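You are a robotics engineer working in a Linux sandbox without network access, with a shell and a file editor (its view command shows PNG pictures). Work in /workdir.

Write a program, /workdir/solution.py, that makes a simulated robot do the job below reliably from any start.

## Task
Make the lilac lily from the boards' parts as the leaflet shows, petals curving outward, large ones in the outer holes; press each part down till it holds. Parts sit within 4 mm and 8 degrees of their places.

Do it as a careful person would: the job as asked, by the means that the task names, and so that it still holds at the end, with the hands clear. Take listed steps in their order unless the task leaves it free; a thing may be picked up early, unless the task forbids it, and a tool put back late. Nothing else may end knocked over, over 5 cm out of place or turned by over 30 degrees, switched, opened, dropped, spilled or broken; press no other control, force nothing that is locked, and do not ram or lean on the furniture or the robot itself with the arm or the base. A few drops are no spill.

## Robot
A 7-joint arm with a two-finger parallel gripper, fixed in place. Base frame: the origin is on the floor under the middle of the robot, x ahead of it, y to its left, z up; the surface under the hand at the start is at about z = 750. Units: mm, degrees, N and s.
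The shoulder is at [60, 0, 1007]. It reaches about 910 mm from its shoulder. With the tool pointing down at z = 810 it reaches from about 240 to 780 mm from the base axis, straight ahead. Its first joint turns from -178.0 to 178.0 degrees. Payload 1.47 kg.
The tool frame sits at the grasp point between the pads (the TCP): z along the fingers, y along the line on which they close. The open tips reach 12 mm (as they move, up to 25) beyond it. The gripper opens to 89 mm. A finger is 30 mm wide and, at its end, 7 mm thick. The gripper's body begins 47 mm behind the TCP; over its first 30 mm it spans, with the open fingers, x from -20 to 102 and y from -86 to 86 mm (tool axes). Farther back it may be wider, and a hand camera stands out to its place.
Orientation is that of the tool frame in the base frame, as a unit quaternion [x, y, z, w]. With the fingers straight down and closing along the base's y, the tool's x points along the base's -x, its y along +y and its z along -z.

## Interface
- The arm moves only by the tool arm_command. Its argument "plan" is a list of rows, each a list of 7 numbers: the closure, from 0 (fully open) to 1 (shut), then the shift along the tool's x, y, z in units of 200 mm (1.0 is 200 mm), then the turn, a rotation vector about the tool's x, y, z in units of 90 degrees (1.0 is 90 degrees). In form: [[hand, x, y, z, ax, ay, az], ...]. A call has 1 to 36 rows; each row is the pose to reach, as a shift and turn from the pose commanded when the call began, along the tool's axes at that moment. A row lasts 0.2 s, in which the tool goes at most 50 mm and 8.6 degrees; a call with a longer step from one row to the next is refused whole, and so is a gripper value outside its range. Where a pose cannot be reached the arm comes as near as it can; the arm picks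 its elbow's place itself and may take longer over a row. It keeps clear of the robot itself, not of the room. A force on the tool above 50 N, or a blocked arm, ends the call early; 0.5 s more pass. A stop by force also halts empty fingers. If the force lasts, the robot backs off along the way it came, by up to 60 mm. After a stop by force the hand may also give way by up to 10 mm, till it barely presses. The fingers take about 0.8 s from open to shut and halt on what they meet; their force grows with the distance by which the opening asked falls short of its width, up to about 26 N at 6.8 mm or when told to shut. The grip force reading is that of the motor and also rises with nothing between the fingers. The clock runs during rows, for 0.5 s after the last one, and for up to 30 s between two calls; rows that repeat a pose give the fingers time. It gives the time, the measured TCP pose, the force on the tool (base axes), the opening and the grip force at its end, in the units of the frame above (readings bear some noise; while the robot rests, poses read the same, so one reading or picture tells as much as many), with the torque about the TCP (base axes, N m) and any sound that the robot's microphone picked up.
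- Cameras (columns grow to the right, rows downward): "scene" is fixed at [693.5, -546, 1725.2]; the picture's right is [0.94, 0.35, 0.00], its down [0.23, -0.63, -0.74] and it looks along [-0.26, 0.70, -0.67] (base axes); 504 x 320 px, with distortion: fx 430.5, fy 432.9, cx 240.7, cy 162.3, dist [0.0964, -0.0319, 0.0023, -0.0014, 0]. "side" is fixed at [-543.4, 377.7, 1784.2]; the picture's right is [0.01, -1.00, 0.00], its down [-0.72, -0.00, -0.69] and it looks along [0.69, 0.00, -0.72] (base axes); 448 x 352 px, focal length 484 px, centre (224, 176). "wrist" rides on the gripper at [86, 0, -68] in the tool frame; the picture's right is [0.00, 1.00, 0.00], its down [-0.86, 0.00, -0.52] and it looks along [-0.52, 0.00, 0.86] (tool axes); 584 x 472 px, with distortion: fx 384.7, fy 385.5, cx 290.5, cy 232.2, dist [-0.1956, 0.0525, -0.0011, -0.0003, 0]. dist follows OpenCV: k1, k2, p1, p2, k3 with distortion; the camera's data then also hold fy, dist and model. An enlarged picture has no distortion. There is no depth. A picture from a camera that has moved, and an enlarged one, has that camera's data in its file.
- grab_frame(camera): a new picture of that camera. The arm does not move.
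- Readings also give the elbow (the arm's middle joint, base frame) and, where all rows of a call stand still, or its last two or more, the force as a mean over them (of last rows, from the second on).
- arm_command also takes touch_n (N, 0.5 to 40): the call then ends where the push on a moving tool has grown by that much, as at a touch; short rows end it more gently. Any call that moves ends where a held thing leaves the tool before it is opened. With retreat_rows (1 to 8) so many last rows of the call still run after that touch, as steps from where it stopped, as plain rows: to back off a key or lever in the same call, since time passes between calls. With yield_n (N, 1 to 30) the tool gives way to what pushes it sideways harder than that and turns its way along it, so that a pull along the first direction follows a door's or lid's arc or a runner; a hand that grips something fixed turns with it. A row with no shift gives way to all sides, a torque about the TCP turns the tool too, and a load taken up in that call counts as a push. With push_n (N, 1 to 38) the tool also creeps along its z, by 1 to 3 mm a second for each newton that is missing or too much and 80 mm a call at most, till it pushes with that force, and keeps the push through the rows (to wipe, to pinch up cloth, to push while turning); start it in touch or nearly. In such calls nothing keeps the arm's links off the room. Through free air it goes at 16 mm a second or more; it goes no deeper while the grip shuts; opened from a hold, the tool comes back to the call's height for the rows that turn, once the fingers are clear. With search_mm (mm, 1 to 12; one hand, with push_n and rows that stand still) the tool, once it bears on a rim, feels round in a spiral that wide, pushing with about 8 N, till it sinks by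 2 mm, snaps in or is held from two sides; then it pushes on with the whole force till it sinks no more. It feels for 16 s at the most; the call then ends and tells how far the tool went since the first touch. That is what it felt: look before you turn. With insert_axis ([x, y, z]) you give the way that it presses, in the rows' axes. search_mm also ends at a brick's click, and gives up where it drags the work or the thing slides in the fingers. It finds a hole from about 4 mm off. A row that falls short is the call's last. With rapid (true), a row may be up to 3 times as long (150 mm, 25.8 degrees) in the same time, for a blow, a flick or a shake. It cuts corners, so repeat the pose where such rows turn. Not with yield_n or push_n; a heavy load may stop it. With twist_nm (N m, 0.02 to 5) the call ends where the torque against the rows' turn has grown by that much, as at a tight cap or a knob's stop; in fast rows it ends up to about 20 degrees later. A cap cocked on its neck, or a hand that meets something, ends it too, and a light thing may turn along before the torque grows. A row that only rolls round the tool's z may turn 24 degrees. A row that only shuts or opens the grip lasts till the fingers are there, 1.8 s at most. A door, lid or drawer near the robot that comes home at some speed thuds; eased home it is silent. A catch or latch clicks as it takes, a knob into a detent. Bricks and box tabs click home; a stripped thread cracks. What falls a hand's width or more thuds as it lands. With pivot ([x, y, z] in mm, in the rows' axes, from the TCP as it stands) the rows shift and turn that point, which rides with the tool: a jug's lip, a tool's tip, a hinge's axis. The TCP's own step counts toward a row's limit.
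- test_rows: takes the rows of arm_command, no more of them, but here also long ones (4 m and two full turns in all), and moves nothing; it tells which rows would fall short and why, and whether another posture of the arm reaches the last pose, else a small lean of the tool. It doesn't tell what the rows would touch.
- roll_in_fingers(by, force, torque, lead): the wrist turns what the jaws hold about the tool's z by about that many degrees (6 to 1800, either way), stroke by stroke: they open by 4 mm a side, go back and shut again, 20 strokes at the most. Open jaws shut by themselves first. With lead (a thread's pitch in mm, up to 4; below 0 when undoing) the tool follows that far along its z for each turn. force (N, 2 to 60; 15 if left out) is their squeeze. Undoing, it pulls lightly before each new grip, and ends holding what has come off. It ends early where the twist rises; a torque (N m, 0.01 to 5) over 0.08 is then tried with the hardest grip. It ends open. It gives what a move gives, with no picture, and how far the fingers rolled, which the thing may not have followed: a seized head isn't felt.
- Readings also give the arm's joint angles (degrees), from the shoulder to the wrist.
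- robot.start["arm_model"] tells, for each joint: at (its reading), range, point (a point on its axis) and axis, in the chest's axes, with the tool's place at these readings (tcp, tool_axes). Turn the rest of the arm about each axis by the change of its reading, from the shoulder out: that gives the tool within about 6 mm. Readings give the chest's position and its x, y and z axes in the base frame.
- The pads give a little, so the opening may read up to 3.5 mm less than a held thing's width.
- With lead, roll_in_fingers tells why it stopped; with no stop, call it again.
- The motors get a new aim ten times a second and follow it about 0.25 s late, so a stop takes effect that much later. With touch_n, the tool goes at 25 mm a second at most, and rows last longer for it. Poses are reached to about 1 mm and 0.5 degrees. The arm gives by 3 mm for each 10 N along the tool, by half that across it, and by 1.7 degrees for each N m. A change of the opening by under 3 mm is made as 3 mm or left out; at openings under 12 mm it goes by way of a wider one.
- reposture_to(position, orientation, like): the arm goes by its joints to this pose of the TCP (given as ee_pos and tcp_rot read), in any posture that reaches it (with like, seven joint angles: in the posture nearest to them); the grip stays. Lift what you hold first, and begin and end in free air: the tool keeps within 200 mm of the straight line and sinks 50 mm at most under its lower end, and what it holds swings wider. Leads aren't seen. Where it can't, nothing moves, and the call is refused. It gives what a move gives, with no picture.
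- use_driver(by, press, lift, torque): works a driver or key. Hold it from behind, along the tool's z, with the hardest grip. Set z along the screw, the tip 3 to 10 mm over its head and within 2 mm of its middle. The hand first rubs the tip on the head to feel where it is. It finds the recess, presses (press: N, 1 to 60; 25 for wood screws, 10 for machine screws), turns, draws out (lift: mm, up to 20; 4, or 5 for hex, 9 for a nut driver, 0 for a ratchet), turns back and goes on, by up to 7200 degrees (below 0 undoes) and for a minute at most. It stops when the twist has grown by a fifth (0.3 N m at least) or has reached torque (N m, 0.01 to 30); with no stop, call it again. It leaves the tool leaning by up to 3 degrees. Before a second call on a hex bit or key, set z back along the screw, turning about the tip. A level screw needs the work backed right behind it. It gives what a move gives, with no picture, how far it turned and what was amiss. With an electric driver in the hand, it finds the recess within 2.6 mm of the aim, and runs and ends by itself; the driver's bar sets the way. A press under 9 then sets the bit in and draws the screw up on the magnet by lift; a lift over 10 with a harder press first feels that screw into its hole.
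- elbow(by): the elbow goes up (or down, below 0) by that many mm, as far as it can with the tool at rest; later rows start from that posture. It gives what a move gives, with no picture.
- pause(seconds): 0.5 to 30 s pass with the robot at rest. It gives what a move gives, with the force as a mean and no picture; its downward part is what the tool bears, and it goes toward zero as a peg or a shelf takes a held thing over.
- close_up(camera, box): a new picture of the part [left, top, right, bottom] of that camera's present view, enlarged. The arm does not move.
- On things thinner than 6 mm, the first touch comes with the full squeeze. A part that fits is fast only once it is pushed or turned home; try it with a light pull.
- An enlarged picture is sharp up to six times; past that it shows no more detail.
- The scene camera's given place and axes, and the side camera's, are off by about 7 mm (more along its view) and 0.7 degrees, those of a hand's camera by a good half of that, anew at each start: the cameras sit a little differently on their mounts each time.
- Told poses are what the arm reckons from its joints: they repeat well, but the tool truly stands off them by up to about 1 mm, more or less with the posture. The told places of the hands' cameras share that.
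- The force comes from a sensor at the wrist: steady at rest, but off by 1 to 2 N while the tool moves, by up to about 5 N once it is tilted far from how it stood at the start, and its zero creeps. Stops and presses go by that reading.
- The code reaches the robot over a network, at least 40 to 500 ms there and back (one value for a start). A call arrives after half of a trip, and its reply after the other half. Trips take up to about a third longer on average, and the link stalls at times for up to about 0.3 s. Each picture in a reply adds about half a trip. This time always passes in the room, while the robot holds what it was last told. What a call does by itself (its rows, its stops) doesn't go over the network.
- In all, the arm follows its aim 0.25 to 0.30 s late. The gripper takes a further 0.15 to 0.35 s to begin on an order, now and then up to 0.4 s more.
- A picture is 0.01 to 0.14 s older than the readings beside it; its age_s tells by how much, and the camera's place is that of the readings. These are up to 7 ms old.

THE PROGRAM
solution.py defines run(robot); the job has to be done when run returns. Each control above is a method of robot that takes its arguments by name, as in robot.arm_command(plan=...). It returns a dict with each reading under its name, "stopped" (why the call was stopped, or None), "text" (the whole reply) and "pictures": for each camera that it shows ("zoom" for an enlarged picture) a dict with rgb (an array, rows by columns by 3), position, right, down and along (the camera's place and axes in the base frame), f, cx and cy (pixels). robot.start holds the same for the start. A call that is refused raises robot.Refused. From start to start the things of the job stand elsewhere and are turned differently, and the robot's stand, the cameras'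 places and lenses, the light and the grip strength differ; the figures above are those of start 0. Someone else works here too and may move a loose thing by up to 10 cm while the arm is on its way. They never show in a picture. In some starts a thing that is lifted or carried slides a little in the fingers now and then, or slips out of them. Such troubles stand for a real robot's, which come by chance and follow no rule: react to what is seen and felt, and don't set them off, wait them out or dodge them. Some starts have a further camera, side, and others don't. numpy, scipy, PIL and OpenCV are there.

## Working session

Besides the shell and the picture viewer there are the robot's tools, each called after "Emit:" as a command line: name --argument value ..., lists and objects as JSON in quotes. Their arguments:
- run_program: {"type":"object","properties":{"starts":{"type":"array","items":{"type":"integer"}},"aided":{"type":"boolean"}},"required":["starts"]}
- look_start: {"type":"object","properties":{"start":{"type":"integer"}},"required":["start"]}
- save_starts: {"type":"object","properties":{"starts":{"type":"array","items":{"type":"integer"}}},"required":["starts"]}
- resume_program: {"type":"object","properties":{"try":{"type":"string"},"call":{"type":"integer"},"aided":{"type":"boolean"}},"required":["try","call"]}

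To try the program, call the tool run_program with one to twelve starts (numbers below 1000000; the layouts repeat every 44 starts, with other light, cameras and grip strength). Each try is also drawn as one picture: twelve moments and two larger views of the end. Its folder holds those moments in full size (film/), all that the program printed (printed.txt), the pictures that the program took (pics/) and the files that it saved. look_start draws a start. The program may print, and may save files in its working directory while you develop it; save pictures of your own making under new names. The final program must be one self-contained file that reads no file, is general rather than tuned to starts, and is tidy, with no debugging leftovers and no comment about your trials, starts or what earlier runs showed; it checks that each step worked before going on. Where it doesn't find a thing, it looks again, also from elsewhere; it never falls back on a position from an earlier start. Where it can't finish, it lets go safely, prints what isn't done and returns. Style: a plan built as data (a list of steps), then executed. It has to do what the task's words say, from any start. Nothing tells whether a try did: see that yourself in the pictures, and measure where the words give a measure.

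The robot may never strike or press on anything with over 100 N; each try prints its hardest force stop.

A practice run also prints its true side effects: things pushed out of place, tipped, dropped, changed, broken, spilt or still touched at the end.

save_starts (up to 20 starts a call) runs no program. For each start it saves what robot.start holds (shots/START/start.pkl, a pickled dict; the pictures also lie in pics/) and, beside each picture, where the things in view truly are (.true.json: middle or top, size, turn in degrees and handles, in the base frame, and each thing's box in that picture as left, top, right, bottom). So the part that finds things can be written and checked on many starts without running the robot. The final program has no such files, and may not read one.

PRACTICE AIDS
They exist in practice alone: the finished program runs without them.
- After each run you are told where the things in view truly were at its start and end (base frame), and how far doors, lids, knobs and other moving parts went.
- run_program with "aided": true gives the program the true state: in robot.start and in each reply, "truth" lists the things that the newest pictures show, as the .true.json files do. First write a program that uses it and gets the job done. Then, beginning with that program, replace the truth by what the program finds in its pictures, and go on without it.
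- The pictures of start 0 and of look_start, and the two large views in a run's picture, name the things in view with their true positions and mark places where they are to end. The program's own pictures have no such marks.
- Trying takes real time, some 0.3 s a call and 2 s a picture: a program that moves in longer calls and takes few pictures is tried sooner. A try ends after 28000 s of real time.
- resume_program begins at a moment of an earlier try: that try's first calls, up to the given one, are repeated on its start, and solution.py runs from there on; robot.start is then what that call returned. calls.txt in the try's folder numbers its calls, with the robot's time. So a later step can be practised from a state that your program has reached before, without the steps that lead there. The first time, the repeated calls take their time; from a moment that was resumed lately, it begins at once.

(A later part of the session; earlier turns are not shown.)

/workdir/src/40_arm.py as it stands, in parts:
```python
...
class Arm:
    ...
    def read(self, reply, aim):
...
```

```bash
cd /workdir && cat src/70_planner.py src/80_hands.py src/90_plan.py
```

```text
# ---------------------------------------------------------------- choosing grips and seats

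HOVER = 10      # the gap over a seat at which a part is lined up
LIFT = 60       # a part is lifted by this much before it is carried
APPROACH = 70   # the hand takes a last look from this far behind a grip
PLAY = 8        # the fingers open at least this much wider than a part


class Seat(namedtuple("Seat", "base spot turn depth final cost rest", defaults=[0, False, 0, None])):
    """A place for a part on a base. It goes on or in by `depth`, or tips over into the seat `rest`."""

    @property
    def pose(self):
        base = self.base.pose
        return shift(apply(base, self.spot)) @ spin(2, heading(base[:3, 0])) @ self.turn


Pick = namedtuple("Pick", "cost part grip opening posture seat")
Placing = namedtuple("Placing", "cost seat posture")

# Which way may be up, in a part's own frame, when it is set on the table; the handiest ways first.
# From the last of them, petals and leaves tip over onto their sides.
PETAL_RESTS = [[(1, -0.45, 0.3), (-1, -0.45, 0.3), (0, -1, 0.6)],
               [(side * x, y, z) for side in (1, -1)
                for x, y, z in ((1, 0.3, -0.1), (0.8, 0.4, 0.5), (0.5, 0.3, 0.8))]]
RESTS = {LARGE: PETAL_RESTS, SMALL: PETAL_RESTS, CALYX: [[Z], [X, Y, -X, -Y]],
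         LEAVES: [[Z], [(0, 1, 0.25), (0, -1, 0.25)], [(1, 0, 0.1), (-1, 0, 0.1)]]}

RAIL_TOP = 26
# A rail's y on the board, the way the petal points, and the first station of its blade on the rail.
ARCHES = [(15, 0, 2), (-45, 180, 2), (15, 180, 4), (-45, 0, 4)]


def pick_pose(part, grip):
    """Where the tool goes for a grip, and how wide the part is between the fingers there."""
    tool, skin = part.pose @ grip.hold, part.skin
    if grip.rolls:
        pinched = apply(tool, between_pads(skin, tool, grip.width))
        roll = untwist(aligning(tool[:3, 1], tool[:3, 1] * [1, 1, 0]))
        tool = about(pinched[pinched[:, 2].argmin()], twist(roll / max(1, length(roll) / 50))) @ tool
    local = apply(inverse(tool), skin)
    across = np.r_[0, local[(abs(local[:, 0]) < 17) & (local[:, 2] < tip_depth(16) + 2), 1]]
    return tool @ shift((across.min() + across.max()) / 2 * Y), min(np.ptp(across), OPEN - PLAY)


def hides_foot(grip):
    """Whether the fingers are between the camera and the part's lower end."""
    return grip.hold[:3, 0] @ grip.hold[:3, 3] > 5


def release_opening(grip):
    return grip.width + (3 if grip.rolls else 1) * PLAY


class Planner:
    """Finds a grip on a part and a seat for it that the arm has room and reach for."""

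    def __init__(self, bench, step, part):
        self.bench, self.step, self.part = bench, step, part
        self.space = bench.space([part])
        self.homeless = set()
        self.own = Space(part.kind.shape.skin)

    def destinations(self, up):
        """Lists of seats, best first, for a part that lay with `up` on top."""
        yield self.final_seats()
        yield [] if self.part.kind in (LEAVES, CALYX) else self.stands()
        yield self.over_rails() if self.part.kind in BLADES else []
        handier = True
        for ups in RESTS.get(self.part.kind, []):
            handier = handier and between(np.array(ups), up).min() > 45
            yield sum(map(self.free_spots, ups), []) if handier else []
        yield self.free_spots(up)

    def final_seats(self):
        step, bench = self.step, self.bench
        base = bench.the(step.base)
        offset = heading(bench.the(step.facing).pose[:3, 0]) - heading(base.pose[:3, 0])
        seats = [Seat(base, spot, spin(2, offset + yaw), step.depth, True) for spot, yaw in step.places]
        taken = [thing.pose[:3, 3] for thing in bench.things
                 if thing.kind is step.part and thing is not self.part]
        return [seat for seat in seats if all(length(seat.pose[:3, 3] - at) > 12 for at in taken)]

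    def stands(self):
        """The free holes of the boards."""
        seats, skin = [], self.own.points[::5]
        for base in map(self.bench.the, (STEM_BOARD, PETAL_BOARD)):
            around = self.bench.space([self.part, base])
            holes = [Seat(base, hole - 15 * Z, spin(2, yaw), 16.5)
                     for hole in base.kind.shape.holes for yaw in range(0, 360, 20)]
            seats += [seat for seat in holes if around.part_gap(apply(seat.pose, skin)) > 8]
        return seats

    def arches(self, seats):
        """Free places where a petal would arch over a rail, and could be taken on to the seats."""
        base, kind = self.bench.the(PETAL_BOARD), self.part.kind
        around, spine = self.bench.space([self.part, base]), blade_spine(BLADES[kind])[0]

        def judge(cost, rest):
            pick = self.best_pick(seats, Thing(kind, rest.pose), patience=1, budget=75)
            return pick and rest._replace(cost=cost + pick.cost)

        for y, yaw, first in ARCHES:
            low, high = spine[first], spine[first + 3]
            turn = spin(2, yaw) @ aligning(high - low, Y) @ shift(-(low + high) / 2)
            rests = [Seat(base, np.array([x, y, RAIL_TOP + 2.5]), turn) for x in range(-60, 61, 20)]
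            gaps = [around.part_gap(apply(rest.pose, self.own.points[::3])) for rest in rests]
            yield cheapest([(0.05 * abs(rest.spot[0]) + 40 - gap, rest)
                            for rest, gap in zip(rests, gaps) if gap > 8], judge, 1)

    def over_rails(self):
        """Places on edge across a rail, from which a petal tips over into an arch."""
        seats, rests = [], []
        for onward in (self.final_seats(), self.stands()):
            rests = rests or [*filter(None, self.arches(onward) if onward else [])]
        for rest, roll in product(rests, both_ways(45, 60, 75)):
            turn = spin(1, roll) @ rest.turn
            points = apply(turn, self.own.points)
            spot = np.r_[rest.spot[:2], RAIL_TOP + 2 - points[abs(points[:, 1]) < 13, 2].min()]
            seats.append(Seat(rest.base, spot, turn, cost=rest.cost + 0.8 * abs(roll) - 70, rest=rest))
        return seats

    def free_spots(self, up):
        """Spots on the bare table, beside and between the boards."""
        base, turn = self.bench.the(PETAL_BOARD), aligning(up, Z) @ shift(-self.part.kind.shape.middle)
        turn = shift(-apply(turn, self.own.points)[:, 2].min() * Z) @ turn
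        spots = np.array(list(product(range(-90, 480, 30), range(10, 190, 30), [0])))
        places = apply(base.pose, spots)
        cost = 0.1 * abs(length(places[:, :2]) - 520) - self.space.tree.query(places)[0].clip(0, 80)
        return [Seat(base, spot + drop * Z, spin(2, yaw) @ turn, cost=drop)
                for spot in spots[cost.argsort()[:4:3]] for drop in (1, 12, 25)
                for yaw in range(0, 360, 45)]

    def best_pick(self, seats, part, avoid=(), patience=4, budget=200):
        """The best grip on the part for these seats, if possible unlike those to avoid."""
        ups = np.unique(np.round([seat.turn[2, :3] for seat in seats], 3), axis=0)
        grips = [grip for grip in grips_of(part.kind) if self.suits(grip, seats[0])]
        holds, rolls = np.array([grip.hold for grip in grips]), [grip.rolls for grip in grips]
        tools = part.pose @ holds
        first, slant = between(tools[:, :3, 2], -Z), abs(tools[:, 2, 1])
        last = between(holds[:, None, :3, 2], -ups).min(1)
        hides_foot = (holds[:, :3, 0] * holds[:, :3, 3]).sum(1) > 5
        costs = ([grip.cost for grip in grips] + 0.15 * first + (first - 48).clip(0) + 0.3 * last
                 + (last - 60).clip(0) + 25 * slant ** 2 + 25 * hides_foot * bool(seats[0].depth)
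                 + 25 * sum(turn_between(holds, other.hold) < 12 for other in avoid))
        usable = (first < 65) & (last < 100) & (rolls | (slant < 0.7)) & (costs < budget)
        self.trials = 0
        return cheapest([(costs[k], grips[k]) for k in np.flatnonzero(usable)],
                        lambda cost, grip: self.pick(cost, grip, part, seats), patience)

    def suits(self, grip, seat):
        """A petal that is held by its faces is bent, and would spring out of a hole."""
        return not (grip.rolls and seat.depth and self.step.press)

    def pick(self, cost, grip, part, seats):
        if id(grip) in self.homeless if seats[0].final else self.trials > 600:
            return None
        space, (tool, width) = self.space, pick_pose(part, grip)
        opening, shut, joints = width + PLAY, 0.7 * grip.width, self.bench.arm.joints
        if min(hand_height(tool, opening), hand_height(tool, shut)) < 1.5:
            return None
        room = space.hand_gap(tool, opening, APPROACH, closing=True)
        if (room < 1.5 or space.hand_gap(tool, shut) < 1.5
                or self.own.hand_gap(inverse(part.pose) @ tool, opening) < 1.5):
            return None
        posture = space.posture(tool @ shift(-APPROACH * Z), joints, [tool, shift(LIFT * Z) @ tool])
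        if posture is None:
            return None
        placing = self.best_placing(seats, grip, posture, 2)
        if not placing:
            self.homeless.update([id(grip)] * seats[0].final)
            return None
        cost += (2 * max(0, 4 - room) + 0.3 * awkwardness(posture) + 0.02 * abs(posture - joints).max()
                 + placing.cost)
        wider = min(OPEN, opening + 6)
        has_room = space.hand_gap(tool, wider, APPROACH) >= min(room, 4) and hand_height(tool, wider) > 1
        return Pick(cost, part, grip, wider if has_room else opening, posture, placing.seat)

    def best_placing(self, seats, grip, posture, patience=6):
        options, start = [], forward(posture)[0]
        for seat in seats:
            tool = seat.pose @ grip.hold
            backward = -tool[:2, 2] @ unit(tool[:2, 3])
            if self.suits(grip, seat) and (seat.depth or abs(tool[2, 1]) < 0.85):
                options.append((15 * max(0, backward + 0.3) + 0.02 * turn_between(tool, start)
                                + 0.005 * length((tool - start)[:3, 3]) + seat.cost, seat, tool))
        return cheapest(options, lambda *option: self.placing(*option, grip, posture), patience)

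    def placing(self, cost, seat, tool, grip, near):
        space, opening, hover = self.space, release_opening(grip), shift((seat.depth + HOVER) * Z)
        if hand_height(tool, opening) < 1.5 or not len(postures(hover @ tool)):
            return None
        self.trials += 1
        room = space.hand_gap(tool, opening, APPROACH)
        if (room < 1.5 or space.hand_gap(hover @ tool, grip.width) < 1.5
                or space.posture(hover @ tool, near, [tool]) is None):
            return None
        back = max(space.way_out(tool, opening), self.own.way_out(grip.hold, opening))
        skin, inward = apply(hover @ seat.pose, self.own.points[::4]), -unit(tool[:3, 3] * [1, 1, 0])
        for entry in (20 * Z, 45 * Z, 20 * Z + 60 * inward, 20 * Z + 70 * seat.pose[:3, 1],
                      75 * Z + 60 * inward, 80 * Z):
            way = np.linspace(0.2, 1, 9)[:, None, None] * entry + skin
            start = shift(entry) @ hover @ tool
            if (space.part_room(way[-1]) > 15 and space.hand_room(start, grip.width) > 15
                    and space.part_room(way.reshape(-1, 3)) > 2):
                posture = space.posture(start, near, [hover @ tool, tool, tool @ shift(-back * Z)])
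                if posture is not None:
                    return Placing(cost + 4 * max(0, 6 - room) + 0.3 * awkwardness(posture)
                                   + 0.02 * abs(posture - near).max(), seat, posture)
        return None



# ---------------------------------------------------------------- doing it

class Florist:
    """Carries out the steps."""

    def __init__(self, bench):
        self.bench, self.arm = bench, bench.arm
        self.grip = self.lay_up = None
        self.measured = False
        self.failed_grips, self.placings = [], []

    def carry_out(self, step):
        """Picks and places until a part is home; tells whether it got there."""
        self.failed_grips = []
        for _ in range(24):
            try:
                if not self.bench.held:
                    self.pick_up(self.choose_pick(step))
                if self.put_down(step):
                    return True
            except Setback as setback:
                print(f"{step.part.name}: {setback}")
        return False

    def choose_pick(self, step):
        bench = self.bench
        planners = [Planner(bench, step, part) for part in bench.locate(step.part)]
        for choices in zip(*(planner.destinations(planner.part.pose[2, :3]) for planner in planners)):
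            picks = [planner.best_pick(seats, planner.part, self.failed_grips)
                     for planner, seats in zip(planners, choices) if seats]
            if any(picks):
                return min(filter(None, picks), key=lambda pick: pick.cost)
        raise Stuck(f"no {step.part.name} could be {'gripped' if planners else 'found'}")

    def pick_up(self, pick):
        bench, arm, part = self.bench, self.arm, pick.part
        if not bench.travel(pick.posture):
            self.failed_grips.append(pick.grip)
            raise Setback("there is no way to it")
        bench.open_wide()
        before = part.skin
        match = Fit([part], [bench.view(before)], bench.things, NUDGED).solve(4)
        if match < part.kind.likely or length(part.skin - before).mean() > 6:
            bench.look_again(part.kind.colour, before.mean(0))
            raise Setback("it was not where it had been seen")
        tool = pick_pose(part, pick.grip)[0]
        sunk = 1.5 - min(hand_height(tool, pick.opening), hand_height(tool, 0.7 * pick.grip.width))
        tool = shift(max(0, sunk) * Z) @ tool
        self.grip, self.lay_up, self.placings = pick.grip, part.pose[2, :3], []
        self.failed_grips.append(pick.grip)
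        arm.fingers(pick.opening)
        if not (arm.move(tool @ shift(-35 * Z)) and arm.move(tool, 4, touch_n=5)):
            if length((tool - arm.tool)[:3, 3]) > 3:
                self.lose(part, "the fingers met something")
        arm.fingers(pick.grip.shut)
        if pick.grip.rolls and not self.feels_part():
            arm.fingers(pick.grip.shut - 3.2)
        bench.things.remove(part)
        bench.held, bench.in_hand = part, inverse(pick.grip.hold)
        self.measured = bool(pick.seat.depth)
        for _ in range(2):
            if arm.move(shift(LIFT * Z) @ tool, 10):
                break
        self.check_hold()
        self.failed_grips.pop()

    def feels_part(self):
        return self.arm.opening > 1.5 and self.arm.squeeze > 0.35

    def check_hold(self, also=np.zeros((0, 3))):
        """Makes sure that the part is in the fingers. If it is bound for a hole, measures how it
        sits there, and returns the view, which also shows the given points."""
        bench, arm, part = self.bench, self.arm, self.bench.held
        if self.measured:
            expected = arm.tool @ bench.in_hand
            view = bench.view(np.vstack([apply(expected, part.kind.shape.skin), also]))
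            if self.fit_in_hand(view, expected) > part.kind.likely - 0.1 * self.feels_part():
                bench.in_hand = inverse(arm.tool) @ part.pose
                return view
            part.pose, self.measured = expected, False
            if self.feels_part():
                raise Setback("it sits askew in the fingers")
        if not self.feels_part():
            self.lose(part, "it is not in the fingers")
        return None

    def fit_in_hand(self, view, expected):
        """The part is squashed between the pads, and may have slid down or swivelled there."""
        bench, arm, part = self.bench, self.arm, self.bench.held
        downhill = np.degrees(np.arctan2(-arm.tool[2, 0], -arm.tool[2, 2]))
        pads = arm.tool @ shift(12 * Z) @ spin(1, downhill)
        slips = [pads @ shift(slide * Z) @ spin(1, swivel) @ inverse(pads) @ expected
                 for swivel in (0, 20, -20, 45, -45) for slide in (0, 12)]
        if part.scale == 1:
            part.pinch = bench.in_hand[1, :3]
            part.scale = np.clip(arm.opening / (self.grip.width + 2 * self.grip.rolls), 0.48, 1)
        return best_fit(part, slips, [view], bench.things, 8, freedom=IN_HAND, pads=pads)

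    @property
    def hold(self):
        """The tool's pose as seen from the foot of the held part."""
        part = self.bench.held
        return inverse(part.foot) @ part.pose @ inverse(self.bench.in_hand)

    def lose(self, part, why):
        """Lets go, and looks where the part is now."""
        bench = self.bench
        bench.lost_at = np.r_[self.arm.tool[:2, 3], TABLE + 20]
        self.let_go()
        bench.things.remove(part)
        bench.look_again(part.kind.colour, bench.lost_at, 300)
        raise Setback(why)

    def put_down(self, step):
        """Takes the held part home if it can, else to where it can be gripped better."""
        bench, arm, part = self.bench, self.arm, self.bench.held
        seat = self.carry(step)
        self.line_up(seat)
        snaps, unloaded = arm.snaps, arm.force[2]
        if seat.depth:
            self.insert(seat, unloaded)
        self.lower(seat, 0, 4, 3)
        pressed = seat.final and step.press > 0
        if pressed:
            self.press_home(seat, step.press, snaps, unloaded)
        self.let_go()
        if self.inspect(part, seat, pressed) and seat.final:
            bench.flower.append(part)
        return part in bench.flower

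    def carry(self, step):
        """Carries the part to the best kind of seat that has not failed too often in this grip."""
        bench = self.bench
        planner = Planner(bench, step, bench.held)
        for rank, seats in enumerate(planner.destinations(self.lay_up)):
            if seats and self.placings.count(rank) < 3 and (self.measured or not seats[0].depth):
                placing = planner.best_placing(seats, self.grip._replace(hold=self.hold), self.arm.joints)
                try:
                    if placing and bench.travel(placing.posture):
                        self.placings.append(rank)
                        return placing.seat
                except Setback:
                    self.check_hold()
                    raise
        raise Stuck(f"there is nowhere to put the {step.part.name}")

    def above(self, seat, height):
        return shift(height * Z) @ seat.pose @ self.hold

    def foot_offset(self, seat):
        return (self.arm.tool @ inverse(self.hold) - seat.pose)[:3, 3]

    def line_up(self, seat):
        """Brings the part over the seat, by pictures that show both."""
        bench, arm = self.bench, self.arm
        base = bench.group(seat.base)
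        around = np.vstack([thing.skin for thing in base])
        around = around[length(around - seat.pose[:3, 3]) < 70]
        for _ in range(4):
            arm.move(self.above(seat, seat.depth + HOVER), 5, touch_n=4)
            view = self.check_hold(around)
            if not seat.depth:
                return
            Fit(base, [view], bench.things, SETTLED).solve(4)
            goal = self.above(seat, seat.depth + HOVER)
            if length((goal - arm.tool)[:3, 3]) < 5 and turn_between(goal, arm.tool) < 5:
                return
        self.back_out(seat, "it could not be lined up")

    def lower(self, seat, height, force, step):
        """Goes down to a height over the seat, or to a touch; tells whether it got there."""
        self.arm.move_by((height - self.foot_offset(seat)[2]) * Z, step, touch_n=force)
        return self.foot_offset(seat)[2] < height + 2

    def insert(self, seat, unloaded):
        """Starts the part on its way in, feeling for the hole if need be, and looks that it is in."""
        arm = self.arm
        arm.move(self.above(seat, seat.depth + 4), 10)
        if not self.lower(seat, seat.depth - 9, 3, 1.5):
            arm.press(6, unloaded, search_mm=4)
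        snaps, in_hand = arm.snaps, self.bench.in_hand
        self.check_hold()
        offset = self.foot_offset(seat)
        if offset[2] > seat.depth - 4 or length(offset[:2]) > 6:
            self.back_out(seat, "it did not find the hole")

    def press_home(self, seat, force, snaps, unloaded):
        """Presses till the part snaps in; if nothing is heard, tries it with a light pull."""
        arm = self.arm
        for more in (0, 8):
            if arm.snaps == snaps:
                arm.press(force + more, unloaded)
        pressed = arm.tool
        if arm.snaps == snaps:
            if arm.move_by(8 * Z, 1, touch_n=5):
                self.back_out(seat, "it did not snap in")
            arm.move(pressed, 3)

    def back_out(self, seat, why):
        self.arm.move_by((seat.depth + HOVER + 20 - self.foot_offset(seat)[2]) * Z, 10)
        raise Setback(why)

    def let_go(self):
        """Opens the fingers and draws the hand back till it is clear."""
        bench, arm, part = self.bench, self.arm, self.bench.held
        if part:
            part.pose, part.scale = arm.tool @ inverse(self.hold), 1.0
            bench.things.append(part)
            bench.held = None
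        arm.fingers(max(arm.asked, release_opening(self.grip)))
        arm.move(arm.aim @ shift(-bench.space().way_out(arm.tool, arm.opening) * Z), 12)

    def inspect(self, part, seat, pressed):
        """Looks where a part has ended up that was let go on a seat; tells whether it sits there."""
        bench, rest = self.bench, (seat.rest or seat).pose
        spot, released = apply(rest, part.kind.shape.middle), part.pose
        bench.open_wide()
        views = bench.look_at(spot, 230, [bench.view()])
        Fit(bench.group(seat.base), views, bench.things, SETTLED).solve(3)
        poses = [rest, released] + [rest @ spin(2, yaw) for yaw in range(20, 360, 20) if seat.depth]
        if best_fit(part, poses, views, bench.things) < part.kind.likely + 0.2:
            if pressed:
                part.pose = rest
            else:
                bench.things.remove(part)
                bench.lost_at = spot
                bench.look_again(part.kind.colour, spot, 300, views)
                found = [other for other in bench.loose_parts() if other.kind is part.kind
                         and length(other.middle - spot) < 10]
                if not found:
                    return False
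                part.pose, bench.things[bench.things.index(found[0])] = found[0].pose, part
        return length((part.pose - rest)[:3, 3]) < 4 and between(part.pose[:3, 2], Z) < 8



# ---------------------------------------------------------------- the plan

# A part goes on a base, in one of the places (spot on the base, turn from the thing it is facing),
# goes on or in by depth, and is pressed with so many newtons till it snaps; with 0, it slides home.
Step = namedtuple("Step", "part base facing places depth press")


def any_turn(height, every=15):
    return [(height * Z, yaw) for yaw in range(0, 360, every)]


def curving_outward(radius, first):
    return [(spot, heading(spot) - 90) for spot in ring(radius, first, 20.5)]


PLAN = [Step(STEM, HOLDER, HOLDER, any_turn(20), 30, 22),
        Step(LEAVES, STEM, STEM, any_turn(75), 65, 0),
        Step(CALYX, STEM, LEAVES, any_turn(126, 60), 14, 26),
        *[Step(LARGE, CALYX, CALYX, curving_outward(16.5, 90), 17.5, 16)] * 3,
        *[Step(SMALL, CALYX, CALYX, curving_outward(10.5, 30), 17.5, 16)] * 3,
        Step(STAMENS, CALYX, CALYX, any_turn(20.5), 17.5, 16)]


def run(robot):
    bench = Bench(robot, [step.part for step in PLAN])
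    florist = Florist(bench)
    remaining = list(PLAN)
    try:
        bench.take_stock()
        while remaining and florist.carry_out(remaining[0]):
            remaining.pop(0)
    except (Setback, Stuck) as setback:
        print(setback)
    if remaining:
        print("Not done:", ", ".join(step.part.name for step in remaining))
    else:
        print("The lily is complete.")
```

```bash
cd /workdir && python - <<'E'
import re
p='src/70_planner.py'; s=open(p).read()
s=s.replace("        self.homeless = set()\n","        self.homeless, self.trials = set(), 0\n")
open(p,'w').write(s)
p='src/80_hands.py'; s=open(p).read()
s=s.replace("        snaps, in_hand = arm.snaps, self.bench.in_hand\n","")
open(p,'w').write(s)
E
cat tools/build.sh; cat dev/spy.py dev/trace.py 2>/dev/null; ls dev tools; cat tools/lg.sh; cat tools/ov.py; tools/build.sh 700
```

```text
#!/bin/bash
# build.sh [limit_s] [extra files]: development build with logging; "final" for the clean file
cd /workdir
if [ "$1" = final ]; then cat src/*.py > solution.py; else L=${1:-2400}; shift; (cat src/*.py dev/spy.py; echo "_LIMIT=$L"; cat dev/trace.py "$@") > solution.py; fi
python -m py_compile solution.py && wc -l solution.py


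# ---- development only
import pickle as _pickle, time as _time
np.set_printoptions(precision=1,suppress=True,linewidth=200)
_LOG=open('log.txt','w');_NOW=[0,0]
def log(*a):_LOG.write('%4d %6.1f '%tuple(_NOW)+' '.join(('%.2f'%x if isinstance(x,float) else str(x)) for x in a)+'\n');_LOG.flush()
class _Enough(Exception):pass
class Spy:
    def __init__(s,robot):
        s.r=robot;s.Refused=robot.Refused;s.start=dict(robot.start);s.truth={};s.last=[];s.f=open('replies.pkl','wb')
        if 'wrist' not in s.start.get('pictures',{}):
            s.start['pictures']={c:robot.grab_frame(camera=c)['pictures'][c] for c in ('wrist','scene')}
        s.keep('start',{},s.start)
    def keep(s,name,kw,r):
        _pickle.dump((name,kw,dict(r)),s.f);s.f.flush()
        T=r.get('truth') or [];s.last=T+[t for t in s.last if all(t['name']!=u['name'] or ('petal' in t['name'] and 'lily' in t['name'] and length(np.subtract(t['centre'],u['centre']))>25) for u in T)][:40]
    def __getattr__(s,name):
        def call(**kw):
            t=_NOW[1]
            if t>_LIMIT:raise _Enough()
            try:r=getattr(s.r,name)(**kw)
            except s.Refused as e:
                log('  ! refused',name,str(e)[:150],np.array(kw.get('like',[])),'from',s.q);_pickle.dump((name,kw,str(e)),s.f);raise
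            _NOW[0]+=1;_NOW[1]=r.get('time_s',t);s.keep(name,kw,r)
            if name=='reposture_to':log('  . swing',np.array(r['joint angles']),'dq %.0f'%abs(np.array(kw['like'])-s.q).max(),'dt %.1f'%(_NOW[1]-t),'off %.0f'%abs(np.array(kw['like'])-r['joint angles']).max(),r['stopped'] or '')
            if name=='arm_command':log('  . rows',len(kw['plan']),{k:v for k,v in kw.items() if k not in('plan','insert_axis')},np.array(r['ee_pos']),'F',np.array(r['ft_force']),'w',r['gripper_width'],r['gripper_force'],r.get('heard') or '',(r['stopped'] or '')[:60],'SHORT' if 'out of reach' in r['text'] else '')
            if 'joint angles' in r:s.q=np.array(r['joint angles'])
            return r
        if name=='q':return np.array(s.start['joint angles'])
        return call

_NAME={'holder':'stem holder','petal board':'petal board','stem board':'stem board','stem':'taped lily','leaf pair':'leaf pair','calyx':'calyx','large petal':'large lily','small petal':'small lily','stamen bunch':'lily stamen'}
def _err(th):
    c=th.kind.shape.corners;m=(c.min(0)+c.max(0))/2
    if th.kind.freedom is FLAT:m[2]=c[:,2].max()/2
    c=apply(th.pose,m);t=[t for t in _SPY[0].last if _NAME[th.kind.name] in t['name']]
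    o='%s@%s'%(th.kind.name,np.round(th.pose[:3,3],1))
    if not t:return o+' tilt %.0f yaw %.0f'%(between(th.pose[:3,2],Z),heading(th.pose[:3,0]))
    t=min(t,key=lambda t:length(c-t['centre']))
    return o+' err%s tilt %.0f/%.0f yaw %.0f/%.0f'%(c-t['centre'],between(th.pose[:3,2],Z),t['tilt'],heading(th.pose[:3,0]),t['yaw'])
_SPY=[];_B=[]
def _state():
    b=_B[0];return [(t.kind.name,t.pose.copy(),t.pinch,t.scale) for t in b.things+([b.held] if b.held else [])]
def _wrap(cls,name,after=None,before=None):
    f=getattr(cls,name)
    def g(self,*a,**k):
        if before:log('>',name,before(self,*a,**k))
        t=_time.process_time();r=f(self,*a,**k);t=_time.process_time()-t
        if after:log('<',name,after(self,r,*a,**k),'cpu %.1f'%t if t>1.5 else '')
        if _B:
            b=_B[0];_pickle.dump((_NOW[0],b.mount.copy(),_state(),[b.things.index(t) for t in b.flower],b.obstacles if name=='take_stock' else None,b.in_hand if b.held else None),_ST);_ST.flush()
        return r
    setattr(cls,name,g)
_ST=open('states.pkl','wb')
_solve=Fit.solve
import sys as _sys
def _s(self,*a):
    r=_solve(self,*a);c=_sys._getframe(1).f_code.co_name
    if c not in('recognise','best_fit','discover','<genexpr>','<listcomp>'):log('    fit',c,'%.2f'%r,self.motion[:6],'sc %.2f'%self.things[0].scale,_err(self.things[-1]))
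    return r
Fit.solve=_s
_bf=best_fit
def best_fit(t,*a,**k):
    r=_bf(t,*a,**k);log('    fit',_sys._getframe(1).f_code.co_name,'%.2f'%r,'sc %.2f'%t.scale,_err(t));return r
_wrap(Bench,'take_stock',lambda s,r:'%s\n      '%untwist(s.mount)+'\n      '.join(map(_err,s.things)))
_wrap(Bench,'look_again',lambda s,r,c,*a:'\n      '.join(_err(t) for t in s.loose_parts() if t.kind.colour is c),lambda s,*a:a[1:])
_wrap(Florist,'choose_pick',lambda s,p,*a:'%s cost %.0f/%.0f up %s hold %s z %s w %.1f open %.0f tilt %.0f'%(_err(p.part),p.cost,p.grip.cost,100*p.part.pose[2,:3],p.grip.hold[:3,3],100*p.grip.hold[:3,2],p.grip.width,p.opening,between(pick_pose(p.part,p.grip)[0][:3,2],-Z)))
_wrap(Florist,'check_hold',lambda s,r,*a:untwist(s.bench.in_hand@s.grip.hold))
_wrap(Florist,'line_up',None,lambda s,seat:'%s %s final=%s up %s yaw %.0f'%(seat.base.kind.name,seat.spot,seat.final,100*seat.turn[2,:3],heading((seat.rest or seat).turn[:3,0])))
_wrap(Florist,'lower',lambda s,r,seat,*a:'%s h %.1f'%(r,s.foot_offset(seat)[2]))
_wrap(Florist,'insert',lambda s,r,seat,*a:s.foot_offset(seat))
_wrap(Florist,'inspect',lambda s,r,part,seat,*a:'%s %s up %s'%(r,untwist(inverse((seat.rest or seat).pose)@part.pose),100*part.pose[2,:3]))
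_wrap(Florist,'carry_out',lambda s,r,st:'======== %s %s'%(st.part.name,r))
_print=print
def print(*a):_print('%d %.0fs'%tuple(_NOW),*a);log('PRINT',*a)
_init=Bench.__init__
def _i(s,*a):_init(s,*a);_B.append(s)
Bench.__init__=_i
_run=run
def run(robot):
    _SPY.append(Spy(robot))
    try:_run(_SPY[0])
    except _Enough:print('time limit')
dev:
basin.py
collect.py
off.py
percept.py
plantest.py
scene0.pkl
scene10.pkl
scene13.pkl
scene17.pkl
scene19.pkl
scene23.pkl
scene24.pkl
scene28.pkl
scene4.pkl
scene6.pkl
scene7.pkl
spy.py
trace.py

tools:
build.sh
grips.py
lay.py
lay2.py
lg.sh
mont.py
ov.py
rp.py
tagm.py
#!/bin/bash
# lg.sh run from to : compact log
awk -v a=${2:-0} -v b=${3:-9999} '/^ *[0-9]+ +[0-9.]+ /{n=$1} n>=a&&n<=b' /workdir/runs/$1/log.txt | grep -v 'rows 1 {}' | grep -v '\. swing.*off [0-9] $' | grep -v 'fit line_up 0.[5-9]' | grep -v 'fit find_parts 0.[6-9]'| grep -v 'lower True' | grep -v "rows [0-9]* {'touch_n': [45]}.*0   $" | grep -v 'fit inspect 0.[5-9][0-9] \[' | grep -v 'rows [0-9]* {}.* 0.[012]0   $' | sed 's/  */ /g; s/\[ /[/g; s/stopped in row [0-9]*: the force on the tool changed.*/touch/; s/sc 1.00 //; s/ petal@/@/' | cut -c1-190
# ov.py cols scale run:calls ...  -> pictures with the model outlines as believed just after each
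exec(open('/workdir/dev/off.py').read())
K={k.name:k for k in (HOLDER,PETAL_BOARD,STEM_BOARD,*GRIP_MAKERS)}
def states(run):
    f=open(path(run)+'/states.pkl','rb');o=[]
    while True:
        try:o.append(pickle.load(f))
        except Exception:return o
def things(st):
    o=[]
    for n,p,pi,sc in st[2]:t=Thing(K[n],p);t.pinch,t.scale=pi,sc;o.append(t)
    return o
def opening_at(R,i):return next(R[j][2]['gripper_width'] for j in range(i,-1,-1) if 'gripper_width' in R[j][2])
if __name__=='__main__':
  ims=[]
  for a in sys.argv[3:]:
    run,c=a.split(':');R=replies(run);S=states(run)
    for i in [i for p in c.split(',') for i in range(int(p.split('-')[0]),int(p.split('-')[-1])+1)]:
        if i<len(R) and R[i][0]=='close_up':
            st=[s for s in S if s[0]==i][-1:] or [s for s in S if s[0]>i][:1] or S[-1:];st=st[0]
            ims.append((f'{run} {i}',overlay(View(R[i][2]['pictures']['zoom'],opening_at(R,i),st[1]),things(st))))
  sheet(ims,cols=int(sys.argv[1]),sc=float(sys.argv[2]))
1825 solution.py
```

Emit:
run_program --starts '[0,23,17,13]' --aided true

```text
start 0: the program ran to its end; ended at 206 s after 108 calls; force stops 0; side effects: none; picture: runs/021_start0/film.png
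truly, at the start (base frame, mm): iron stem holder middle [392.0, 353.0, 775.0], turned 10.0 degrees; green leaf pair middle [661.0, 179.0, 770.0], turned -79.0 degrees; large lily petal middle [148.0, 611.0, 763.0], turned -64.0 degrees; large lily petal middle [79.0, 557.0, 759.0], turned 66.0 degrees; large lily petal middle [300.0, 513.0, 758.0], turned -118.0 degrees; small lily petal middle [158.0, 395.0, 753.0], turned -142.0 degrees; small lily petal middle [200.0, 594.0, 761.0], turned -110.0 degrees; small lily petal middle [109.0, 461.0, 755.0], turned 50.0 degrees; taped lily stem middle [545.0, 290.0, 828.0], turned -52.0 degrees; green lily calyx middle [444.0, 171.0, 769.0], turned 51.0 degrees; white lily stamen bunch middle [584.0, 122.0, 811.0], turned -52.0 degrees; petal board middle [187.0, 521.0, 763.0], turned -42.0 degrees; stem board middle [572.0, 201.0, 768.0], turned -52.0 degrees; lily leaflet middle [526.0, 679.0, 926.0], turned -44.0 degrees
truly, at the end (base frame, mm): iron stem holder middle [392.0, 353.0, 775.0], turned 10.0 degrees; green leaf pair middle [382.0, 384.0, 777.0], turned -136.0 degrees; large lily petal middle [148.0, 611.0, 763.0], turned -64.0 degrees; large lily petal middle [79.0, 557.0, 759.0], turned 66.0 degrees; large lily petal middle [300.0, 513.0, 758.0], turned -118.0 degrees; small lily petal middle [158.0, 395.0, 753.0], turned -142.0 degrees; small lily petal middle [200.0, 594.0, 761.0], turned -110.0 degrees; small lily petal middle [109.0, 461.0, 755.0], turned 50.0 degrees; taped lily stem middle [392.0, 353.0, 840.0], turned -36.0 degrees; green lily calyx middle [444.0, 171.0, 769.0], turned 51.0 degrees; white lily stamen bunch middle [584.0, 121.0, 811.0], turned -51.0 degrees; stem board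 middle [572.0, 202.0, 768.0], turned -52.0 degrees; lily leaflet middle [526.0, 679.0, 926.0], turned -44.0 degrees; tan rubber band middle [814.0, 248.0, 751.0]; white stamen bunch middle [831.0, 299.0, 757.0], turned -45.0 degrees; lilac pipe cleaner middle [725.0, 565.0, 778.0]
truly, parts that move: glue gun trigger turns from 0 (shut) to 22 (open) degrees: -0 at the start, -0 to -0 on the way, -0 at the end
61 125s leaf pair: it did not find the hole
69 150s leaf pair: it sits askew in the fingers
108 206s no leaf pair could be gripped
108 206s Not done: leaf pair, calyx, large petal, large petal, large petal, small petal, small petal, small petal, stamen bunch

start 23: the program ran to its end; ended at 478 s after 326 calls; force stops 0; side effects: none; picture: runs/021_start23/film.png
truly, at the start (base frame, mm): iron stem holder middle [429.0, -143.0, 775.0], turned 35.0 degrees; green leaf pair middle [463.0, -503.0, 760.0], turned -9.0 degrees; large lily petal middle [233.0, 183.0, 757.0], turned 167.0 degrees; large lily petal middle [424.0, 194.0, 763.0], turned -1.0 degrees; large lily petal middle [414.0, 31.0, 760.0], turned 29.0 degrees; small lily petal middle [260.0, 285.0, 753.0], turned -151.0 degrees; small lily petal middle [391.0, 64.0, 778.0], turned -99.0 degrees; small lily petal middle [267.0, 25.0, 759.0], turned -94.0 degrees; taped lily stem middle [422.0, -279.0, 828.0], turned -83.0 degrees; green lily calyx middle [291.0, -334.0, 769.0], turned -81.0 degrees; white lily stamen bunch middle [367.0, -443.0, 811.0], turned -83.0 degrees; petal board middle [365.0, 118.0, 763.0], turned -86.0 degrees; lily leaflet middle [705.0, -2.0, 926.0], turned -88.0 degrees; stem board middle [399.0, -369.0, 768.0], turned -83.0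 degrees
truly, at the end (base frame, mm): iron stem holder middle [429.0, -143.0, 775.0], turned 35.0 degrees; green leaf pair middle [506.0, -139.0, 763.0], turned -19.0 degrees; large lily petal middle [233.0, 183.0, 757.0], turned 167.0 degrees; large lily petal middle [424.0, 194.0, 763.0], turned -1.0 degrees; large lily petal middle [414.0, 31.0, 760.0], turned 29.0 degrees; small lily petal middle [260.0, 285.0, 753.0], turned -151.0 degrees; small lily petal middle [391.0, 64.0, 778.0], turned -99.0 degrees; small lily petal middle [267.0, 25.0, 759.0], turned -94.0 degrees; taped lily stem middle [429.0, -143.0, 840.0], turned -88.0 degrees; green lily calyx middle [291.0, -334.0, 769.0], turned -81.0 degrees; white lily stamen bunch middle [366.0, -443.0, 811.0], turned -83.0 degrees; stem board middle [399.0, -369.0, 768.0], turned -83.0 degrees; lily leaflet middle [705.0, -2.0, 926.0], turned -88.0 degrees; lilac pipe cleaner middle [762.0, -214.0, 778.0]; lilac pipe cleaner middle [766.0, -209.0, 774.0]; lilac pipe cleaner middle [762.0, -211.0, 768.0]
49 76s leaf pair: it sits askew in the fingers
91 138s leaf pair: it sits askew in the fingers
106 158s leaf pair: it sits askew in the fingers
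125 187s leaf pair: it sits askew in the fingers
140 210s leaf pair: it sits askew in the fingers
184 274s leaf pair: it sits askew in the fingers
261 386s leaf pair: it did not find the hole
324 478s no leaf pair could be gripped
324 478s Not done: leaf pair, calyx, large petal, large petal, large petal, small petal, small petal, small petal, stamen bunch

start 17: the program ran to its end; ended at 609 s after 400 calls; force stops 0; side effects: none; picture: runs/021_start17/film.png
truly, at the start (base frame, mm): iron stem holder middle [451.0, -34.0, 775.0], turned -10.0 degrees; green leaf pair middle [472.0, -472.0, 770.0], turned -175.0 degrees; large lily petal middle [433.0, 265.0, 796.0], turned -90.0 degrees; large lily petal middle [446.0, 192.0, 765.0], turned -171.0 degrees; large lily petal middle [327.0, 344.0, 757.0], turned 125.0 degrees; small lily petal middle [458.0, 336.0, 753.0], turned -73.0 degrees; small lily petal middle [465.0, 94.0, 757.0], turned 66.0 degrees; small lily petal middle [320.0, 87.0, 753.0], turned -119.0 degrees; taped lily stem middle [457.0, -266.0, 828.0], turned -92.0 degrees; green lily calyx middle [380.0, -237.0, 777.0], turned -90.0 degrees; white lily stamen bunch middle [378.0, -419.0, 811.0], turned -92.0 degrees; petal board middle [385.0, 190.0, 763.0], turned -90.0 degrees; green floral tape roll middle [560.0, 445.0, 756.0], turned -90.0 degrees; spare glue stick middle [525.0, 570.0, 753.0], turned -86.0 degrees; pliers middle [598.0, 548.0, 758.0], turned -80.0 degrees
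truly, at the end (base frame, mm): iron stem holder middle [451.0, -34.0, 775.0], turned -10.0 degrees; green leaf pair middle [540.0, -151.0, 760.0], turned 171.0 degrees; large lily petal middle [433.0, 265.0, 796.0], turned -90.0 degrees; large lily petal middle [446.0, 192.0, 765.0], turned -171.0 degrees; large lily petal middle [327.0, 344.0, 757.0], turned 125.0 degrees; small lily petal middle [465.0, 94.0, 757.0], turned 66.0 degrees; small lily petal middle [320.0, 87.0, 753.0], turned -119.0 degrees; taped lily stem middle [451.0, -34.0, 840.0], turned -85.0 degrees; green lily calyx middle [380.0, -238.0, 777.0], turned -90.0 degrees; white lily stamen bunch middle [377.0, -419.0, 811.0], turned -92.0 degrees; stem board middle [420.0, -351.0, 768.0], turned -92.0 degrees; lily leaflet middle [752.0, 45.0, 926.0], turned -89.0 degrees; lilac pipe cleaner middle [812.0, -164.0, 778.0]; lilac pipe cleaner middle [816.0, -159.0, 774.0]; lilac pipe cleaner middle [818.0, -153.0, 769.0]; lilac pipe cleaner middle [819.0, -165.0, 772.0]
truly, parts that move: glue gun trigger turns from 0 (shut) to 22 (open) degrees: -0 at the start, -0 to -0 on the way, -0 at the end
105 162s leaf pair: it is not in the fingers
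139 218s leaf pair: it sits askew in the fingers
180 278s leaf pair: it sits askew in the fingers
242 368s leaf pair: there is no way to it
252 385s leaf pair: it sits askew in the fingers
282 431s leaf pair: it sits askew in the fingers
357 551s leaf pair: it sits askew in the fingers
372 572s leaf pair: it sits askew in the fingers
387 597s leaf pair: it sits askew in the fingers
394 609s Not done: leaf pair, calyx, large petal, large petal, large petal, small petal, small petal, small petal, stamen bunch

start 13: the program ran to its end; ended at 286 s after 199 calls; force stops 0; side effects: none; picture: runs/021_start13/film.png
truly, at the start (base frame, mm): iron stem holder middle [533.0, 323.0, 775.0], turned -33.0 degrees; green leaf pair middle [696.0, 111.0, 770.0], turned 78.0 degrees; large lily petal middle [211.0, 475.0, 774.0], turned 123.0 degrees; large lily petal middle [281.0, 467.0, 796.0], turned -46.0 degrees; large lily petal middle [340.0, 433.0, 765.0], turned -116.0 degrees; small lily petal middle [134.0, 447.0, 763.0], turned -103.0 degrees; small lily petal middle [382.0, 351.0, 753.0], turned -39.0 degrees; small lily petal middle [268.0, 328.0, 757.0], turned -127.0 degrees; taped lily stem middle [612.0, 134.0, 828.0], turned -40.0 degrees; green lily calyx middle [512.0, 118.0, 773.0], turned -132.0 degrees; white lily stamen bunch middle [683.0, -24.0, 811.0], turned -40.0 degrees; stem board middle [656.0, 52.0, 768.0], turned -40.0 degrees
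truly, at the end (base frame, mm): iron stem holder middle [512.0, 324.0, 775.0], turned -31.0 degrees; green leaf pair middle [483.0, 319.0, 777.0], turned 72.0 degrees; large lily petal middle [211.0, 475.0, 774.0], turned 123.0 degrees; large lily petal middle [281.0, 467.0, 796.0], turned -46.0 degrees; large lily petal middle [340.0, 433.0, 765.0], turned -116.0 degrees; small lily petal middle [134.0, 447.0, 763.0], turned -103.0 degrees; small lily petal middle [382.0, 351.0, 753.0], turned -39.0 degrees; small lily petal middle [268.0, 328.0, 757.0], turned -127.0 degrees; taped lily stem middle [512.0, 324.0, 840.0], turned -35.0 degrees; green lily calyx middle [512.0, 118.0, 773.0], turned -132.0 degrees; white lily stamen bunch middle [683.0, -24.0, 811.0], turned -40.0 degrees; lily leaflet middle [613.0, 546.0, 926.0], turned -47.0 degrees; lilac pipe cleaner middle [831.0, 459.0, 778.0]; lilac pipe cleaner middle [830.0, 465.0, 774.0]; lilac pipe cleaner middle [843.0, 459.0, 777.0]; lilac pipe cleaner middle [852.0, 449.0, 775.0]
truly, parts that move: glue gun switch turns from -12 (shut) to 12 (open) degrees: 12 at the start, 12 to 12 on the way, 12 at the end
181 262s leaf pair: it did not find the hole
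199 286s no leaf pair could be gripped
199 286s Not done: leaf pair, calyx, large petal, large petal, large petal, small petal, small petal, small petal, stamen bunch
```

```bash
cd /workdir && tools/lg.sh 021_start0 40 110 | grep -v '^ [a-z]'
```

```text
 43 83.2 fit inspect 0.80 stem@[391.9 353.6 769.6] err[-0.3 0.7 -0.4] tilt 0/0 yaw -60/-36
 43 83.2 < inspect True [-0.2 -0.2 -0.3 0.1 -0.1 -0.2] up [0.2 0.3 100. ] 
 43 83.2 < carry_out ======== stem True 
 43 83.2 < choose_pick leaf pair@[661.7 179.1 758.9] err[0.6 0. 1. ] tilt 0/0 yaw -79/-79 cost 14/0 up [-0.2 0.8 100. ] hold [-0. 0. 29.8] z [0. 0. -100.] w 14.0 open 29 tilt 0 
 45 86.0 fit pick_up 0.94 [-0.8 0.3 -0.3 -0.2 0.4 0.1] leaf pair@[660.8 179.3 758.6] err[-0.2 0.3 0.7] tilt 0/0 yaw -79/-79
 50 94.1 . rows 6 {} [660.9 179.6 795.1] F [0.3 0. -0.1] w 12.70 1.20 stopped in row 1: the held thing left the tool; the commande 
 51 95.9 . rows 6 {} [660.9 179.8 848.9] F [-0.3 0.3 -0.1] w 12.70 1.10 
 52 95.9 fit fit_in_hand 0.63 sc 0.98 leaf pair@[659.9 176.9 807.7] err[-0.6 -2.2 -4.2] tilt 5/0 yaw -78/-79
 52 95.9 < check_hold [-0.7 0. 11.5 3.1 -3.8 -0.1] 
 53 97.9 > line_up stem [0. 0. 75.] final=True up [0. 0. 100.] yaw -15
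 55 99.5 fit fit_in_hand 0.63 sc 0.98 leaf pair@[391.8 353.3 919. ] err[-0.3 -2.7 -4.8] tilt 0/4 yaw -75/-75
 55 99.5 < check_hold [-1.7 -0.2 12.2 2.6 -3.9 -0. ] 
 57 103.0 . rows 9 {'touch_n': 3} [390.5 355.2 945.7] F [-0.1 0.2 0. ] w 12.70 0.50 touch
 57 103.0 < lower False h 59.1 
 58 121.3 . rows 6 {'push_n': 6.1, 'search_mm': 4} [391.9 349.1 867.5] F [0.5 0.2 1.4] w 12.50 0.60 
 60 122.1 fit fit_in_hand 0.71 sc 1.06 leaf pair@[393.3 343.7 840.6] err[1.6 -7.1 -4.5] tilt 11/1 yaw -78/-77
 60 122.1 < check_hold [0.3 -0.1 -2.3 1.8 -15.2 2.6] 
 61 124.9 PRINT leaf pair: it did not find the hole
 62 127.0 > line_up stem [0. 0. 75.] final=True up [0. 0. 100.] yaw -75
 64 128.6 fit fit_in_hand 0.71 sc 1.07 leaf pair@[391.8 355. 919.6] err[-5. -3.5 -6.3] tilt 5/11 yaw -134/-134
 64 128.6 < check_hold [-1. -0.6 -3.3 0.7 -10.7 2.2] 
 66 132.1 . rows 9 {'touch_n': 3} [392.7 355.6 930.3] F [0.3 0.2 0.6] w 12.70 1.10 touch
 66 132.1 < lower False h 59.0 
 67 149.3 . rows 6 {'push_n': 6.1, 'search_mm': 4} [392.3 357.8 887.5] F [1.2 4.8 5.8] w 12.70 1.60 
 69 150.1 fit fit_in_hand 0.06 sc 1.06 leaf pair@[389. 355.7 847.1] err[2.1 -2.3 -55.8] tilt 0/33 yaw -135/-115
 69 150.1 PRINT leaf pair: it sits askew in the fingers
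 70 151.7 > line_up petal board [240. 130. 12.] final=False up [-0. 0. 100.] yaw -90
 71 153.2 < check_hold [-1. -0.6 -3.3 0.7 -10.7 2.2] 
 79 163.2 fit inspect 0.45 [-0.1 0.2 0.1 0. -0. 0.1] petal board@[186.6 521.8 750.3] err[-0.5 0.8 0.3] tilt 0/0 yaw -42/-42
 79 163.2 fit inspect 0.12 leaf pair@[450.4 457.5 759.5] err[-4.5 2.3 11.4] tilt 11/77 yaw -131/-104
 79 163.2 > look_again (array([452. , 457.4, 777.6]), 300, [<<run_path>.View object at 0x7f6c1f113800>, <<run_path>.View object at 0x7f6c0fdafe30>])
 81 168.7 fit find_again 0.64 [-0.2 -0.7 -0.1 0. -0. -0. ] stem@[391. 353.1 769.4] err[-1.3 0.2 -0.6] tilt 0/0 yaw -60/-36
 81 168.7 < look_again calyx@[444.9 171.6 750.6] err[0.6 0.3 0.6] tilt 1/0 yaw 51/51
 81 168.7 < inspect False [1.5 -0.8 -3.1 -11.1 -2.3 1.2] up [3.8 -19.2 98.1] 
 81 168.7 < choose_pick leaf pair@[445.1 457.2 756.9] err[-0.4 0.3 -0.4] tilt 77/77 yaw 76/-104 cost 77/34 up [0.6 97.4 22.8] hold [-28.3 23.2 23.5] z [-12. -92.9 -35.1] w 7.1 open 22 tilt 4
 83 171.7 fit pick_up 0.91 [-0.7 -0.1 0.2 -0.2 0. -0.1] leaf pair@[444.3 457.1 757.1] err[-1.2 0.2 -0.1] tilt 77/77 yaw 76/-104
 88 179.8 . rows 6 {} [450.3 425.9 844.7] F [0.1 0.4 0.1] w 7.20 4.80 
 89 179.8 fit fit_in_hand 0.42 sc 1.16 leaf pair@[443.1 444.3 805.2] err[1.2 -9.7 -9.9] tilt 66/67 yaw 78/-101
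 89 179.8 < check_hold [4.2 0.8 -1.2 2.8 -28.5 -2.5] 
 92 184.9 > line_up stem [0. 0. 75.] final=True up [0. 0. 100.] yaw 105
 94 186.3 fit fit_in_hand 0.52 sc 1.25 leaf pair@[390.7 352.4 920. ] err[7.1 -12.9 -2.9] tilt 2/12 yaw 44/-108
 94 186.3 < check_hold [3.6 2.3 -1.5 5.5 -29.3 -2.1] 
 96 189.8 . rows 9 {'touch_n': 3} [354.2 346.7 920.8] F [0.1 -1.1 2.9] w 6.70 5.50 
 97 189.8 fit fit_in_hand 0.49 sc 1.25 leaf pair@[390.8 354.1 899.6] err[7.1 -13.1 -2.3] tilt 2/11 yaw 45/-107
 97 189.8 < check_hold [2.9 3.1 -1.4 7.3 -28.5 -2.3] 
 97 189.8 < insert [-0.8 0.1 55.3] 
 106 203.3 fit inspect 0.06 leaf pair@[384.3 351.2 846.9] err[3.9 -33.5 82. ] tilt 8/165 yaw 72/-136
 106 203.3 > look_again (array([391.6, 354. , 859.3]), 300, [<<run_path>.View object at 0x7f6c1f113800>, <<run_path>.View object at 0x7f6c0d9345d0>])
 108 205.7 fit find_again 0.62 [0.1 -0.2 -0. 0. 0. 0. ] stem@[391.7 353.5 769.3] err[-0.5 0.5 -0.7] tilt 0/0 yaw -60/-36
 108 205.7 < look_again calyx@[444.9 171.6 750.6] err[0.6 0.3 0.6] tilt 1/0 yaw 51/51
 108 205.7 < inspect False [-6.7 3.4 2.7 8.2 0.9 26.7] up [1.8 14. 99. ] cpu 1.6
 108 205.7 PRINT no leaf pair could be gripped
 108 205.7 PRINT Not done: leaf pair, calyx, large petal, large petal, large petal, small petal, small petal, small petal, stamen bunch
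```

```bash
cd /workdir && python tools/ov.py 4 0.6 021_start0:42-100
```

```text
(no output)
```

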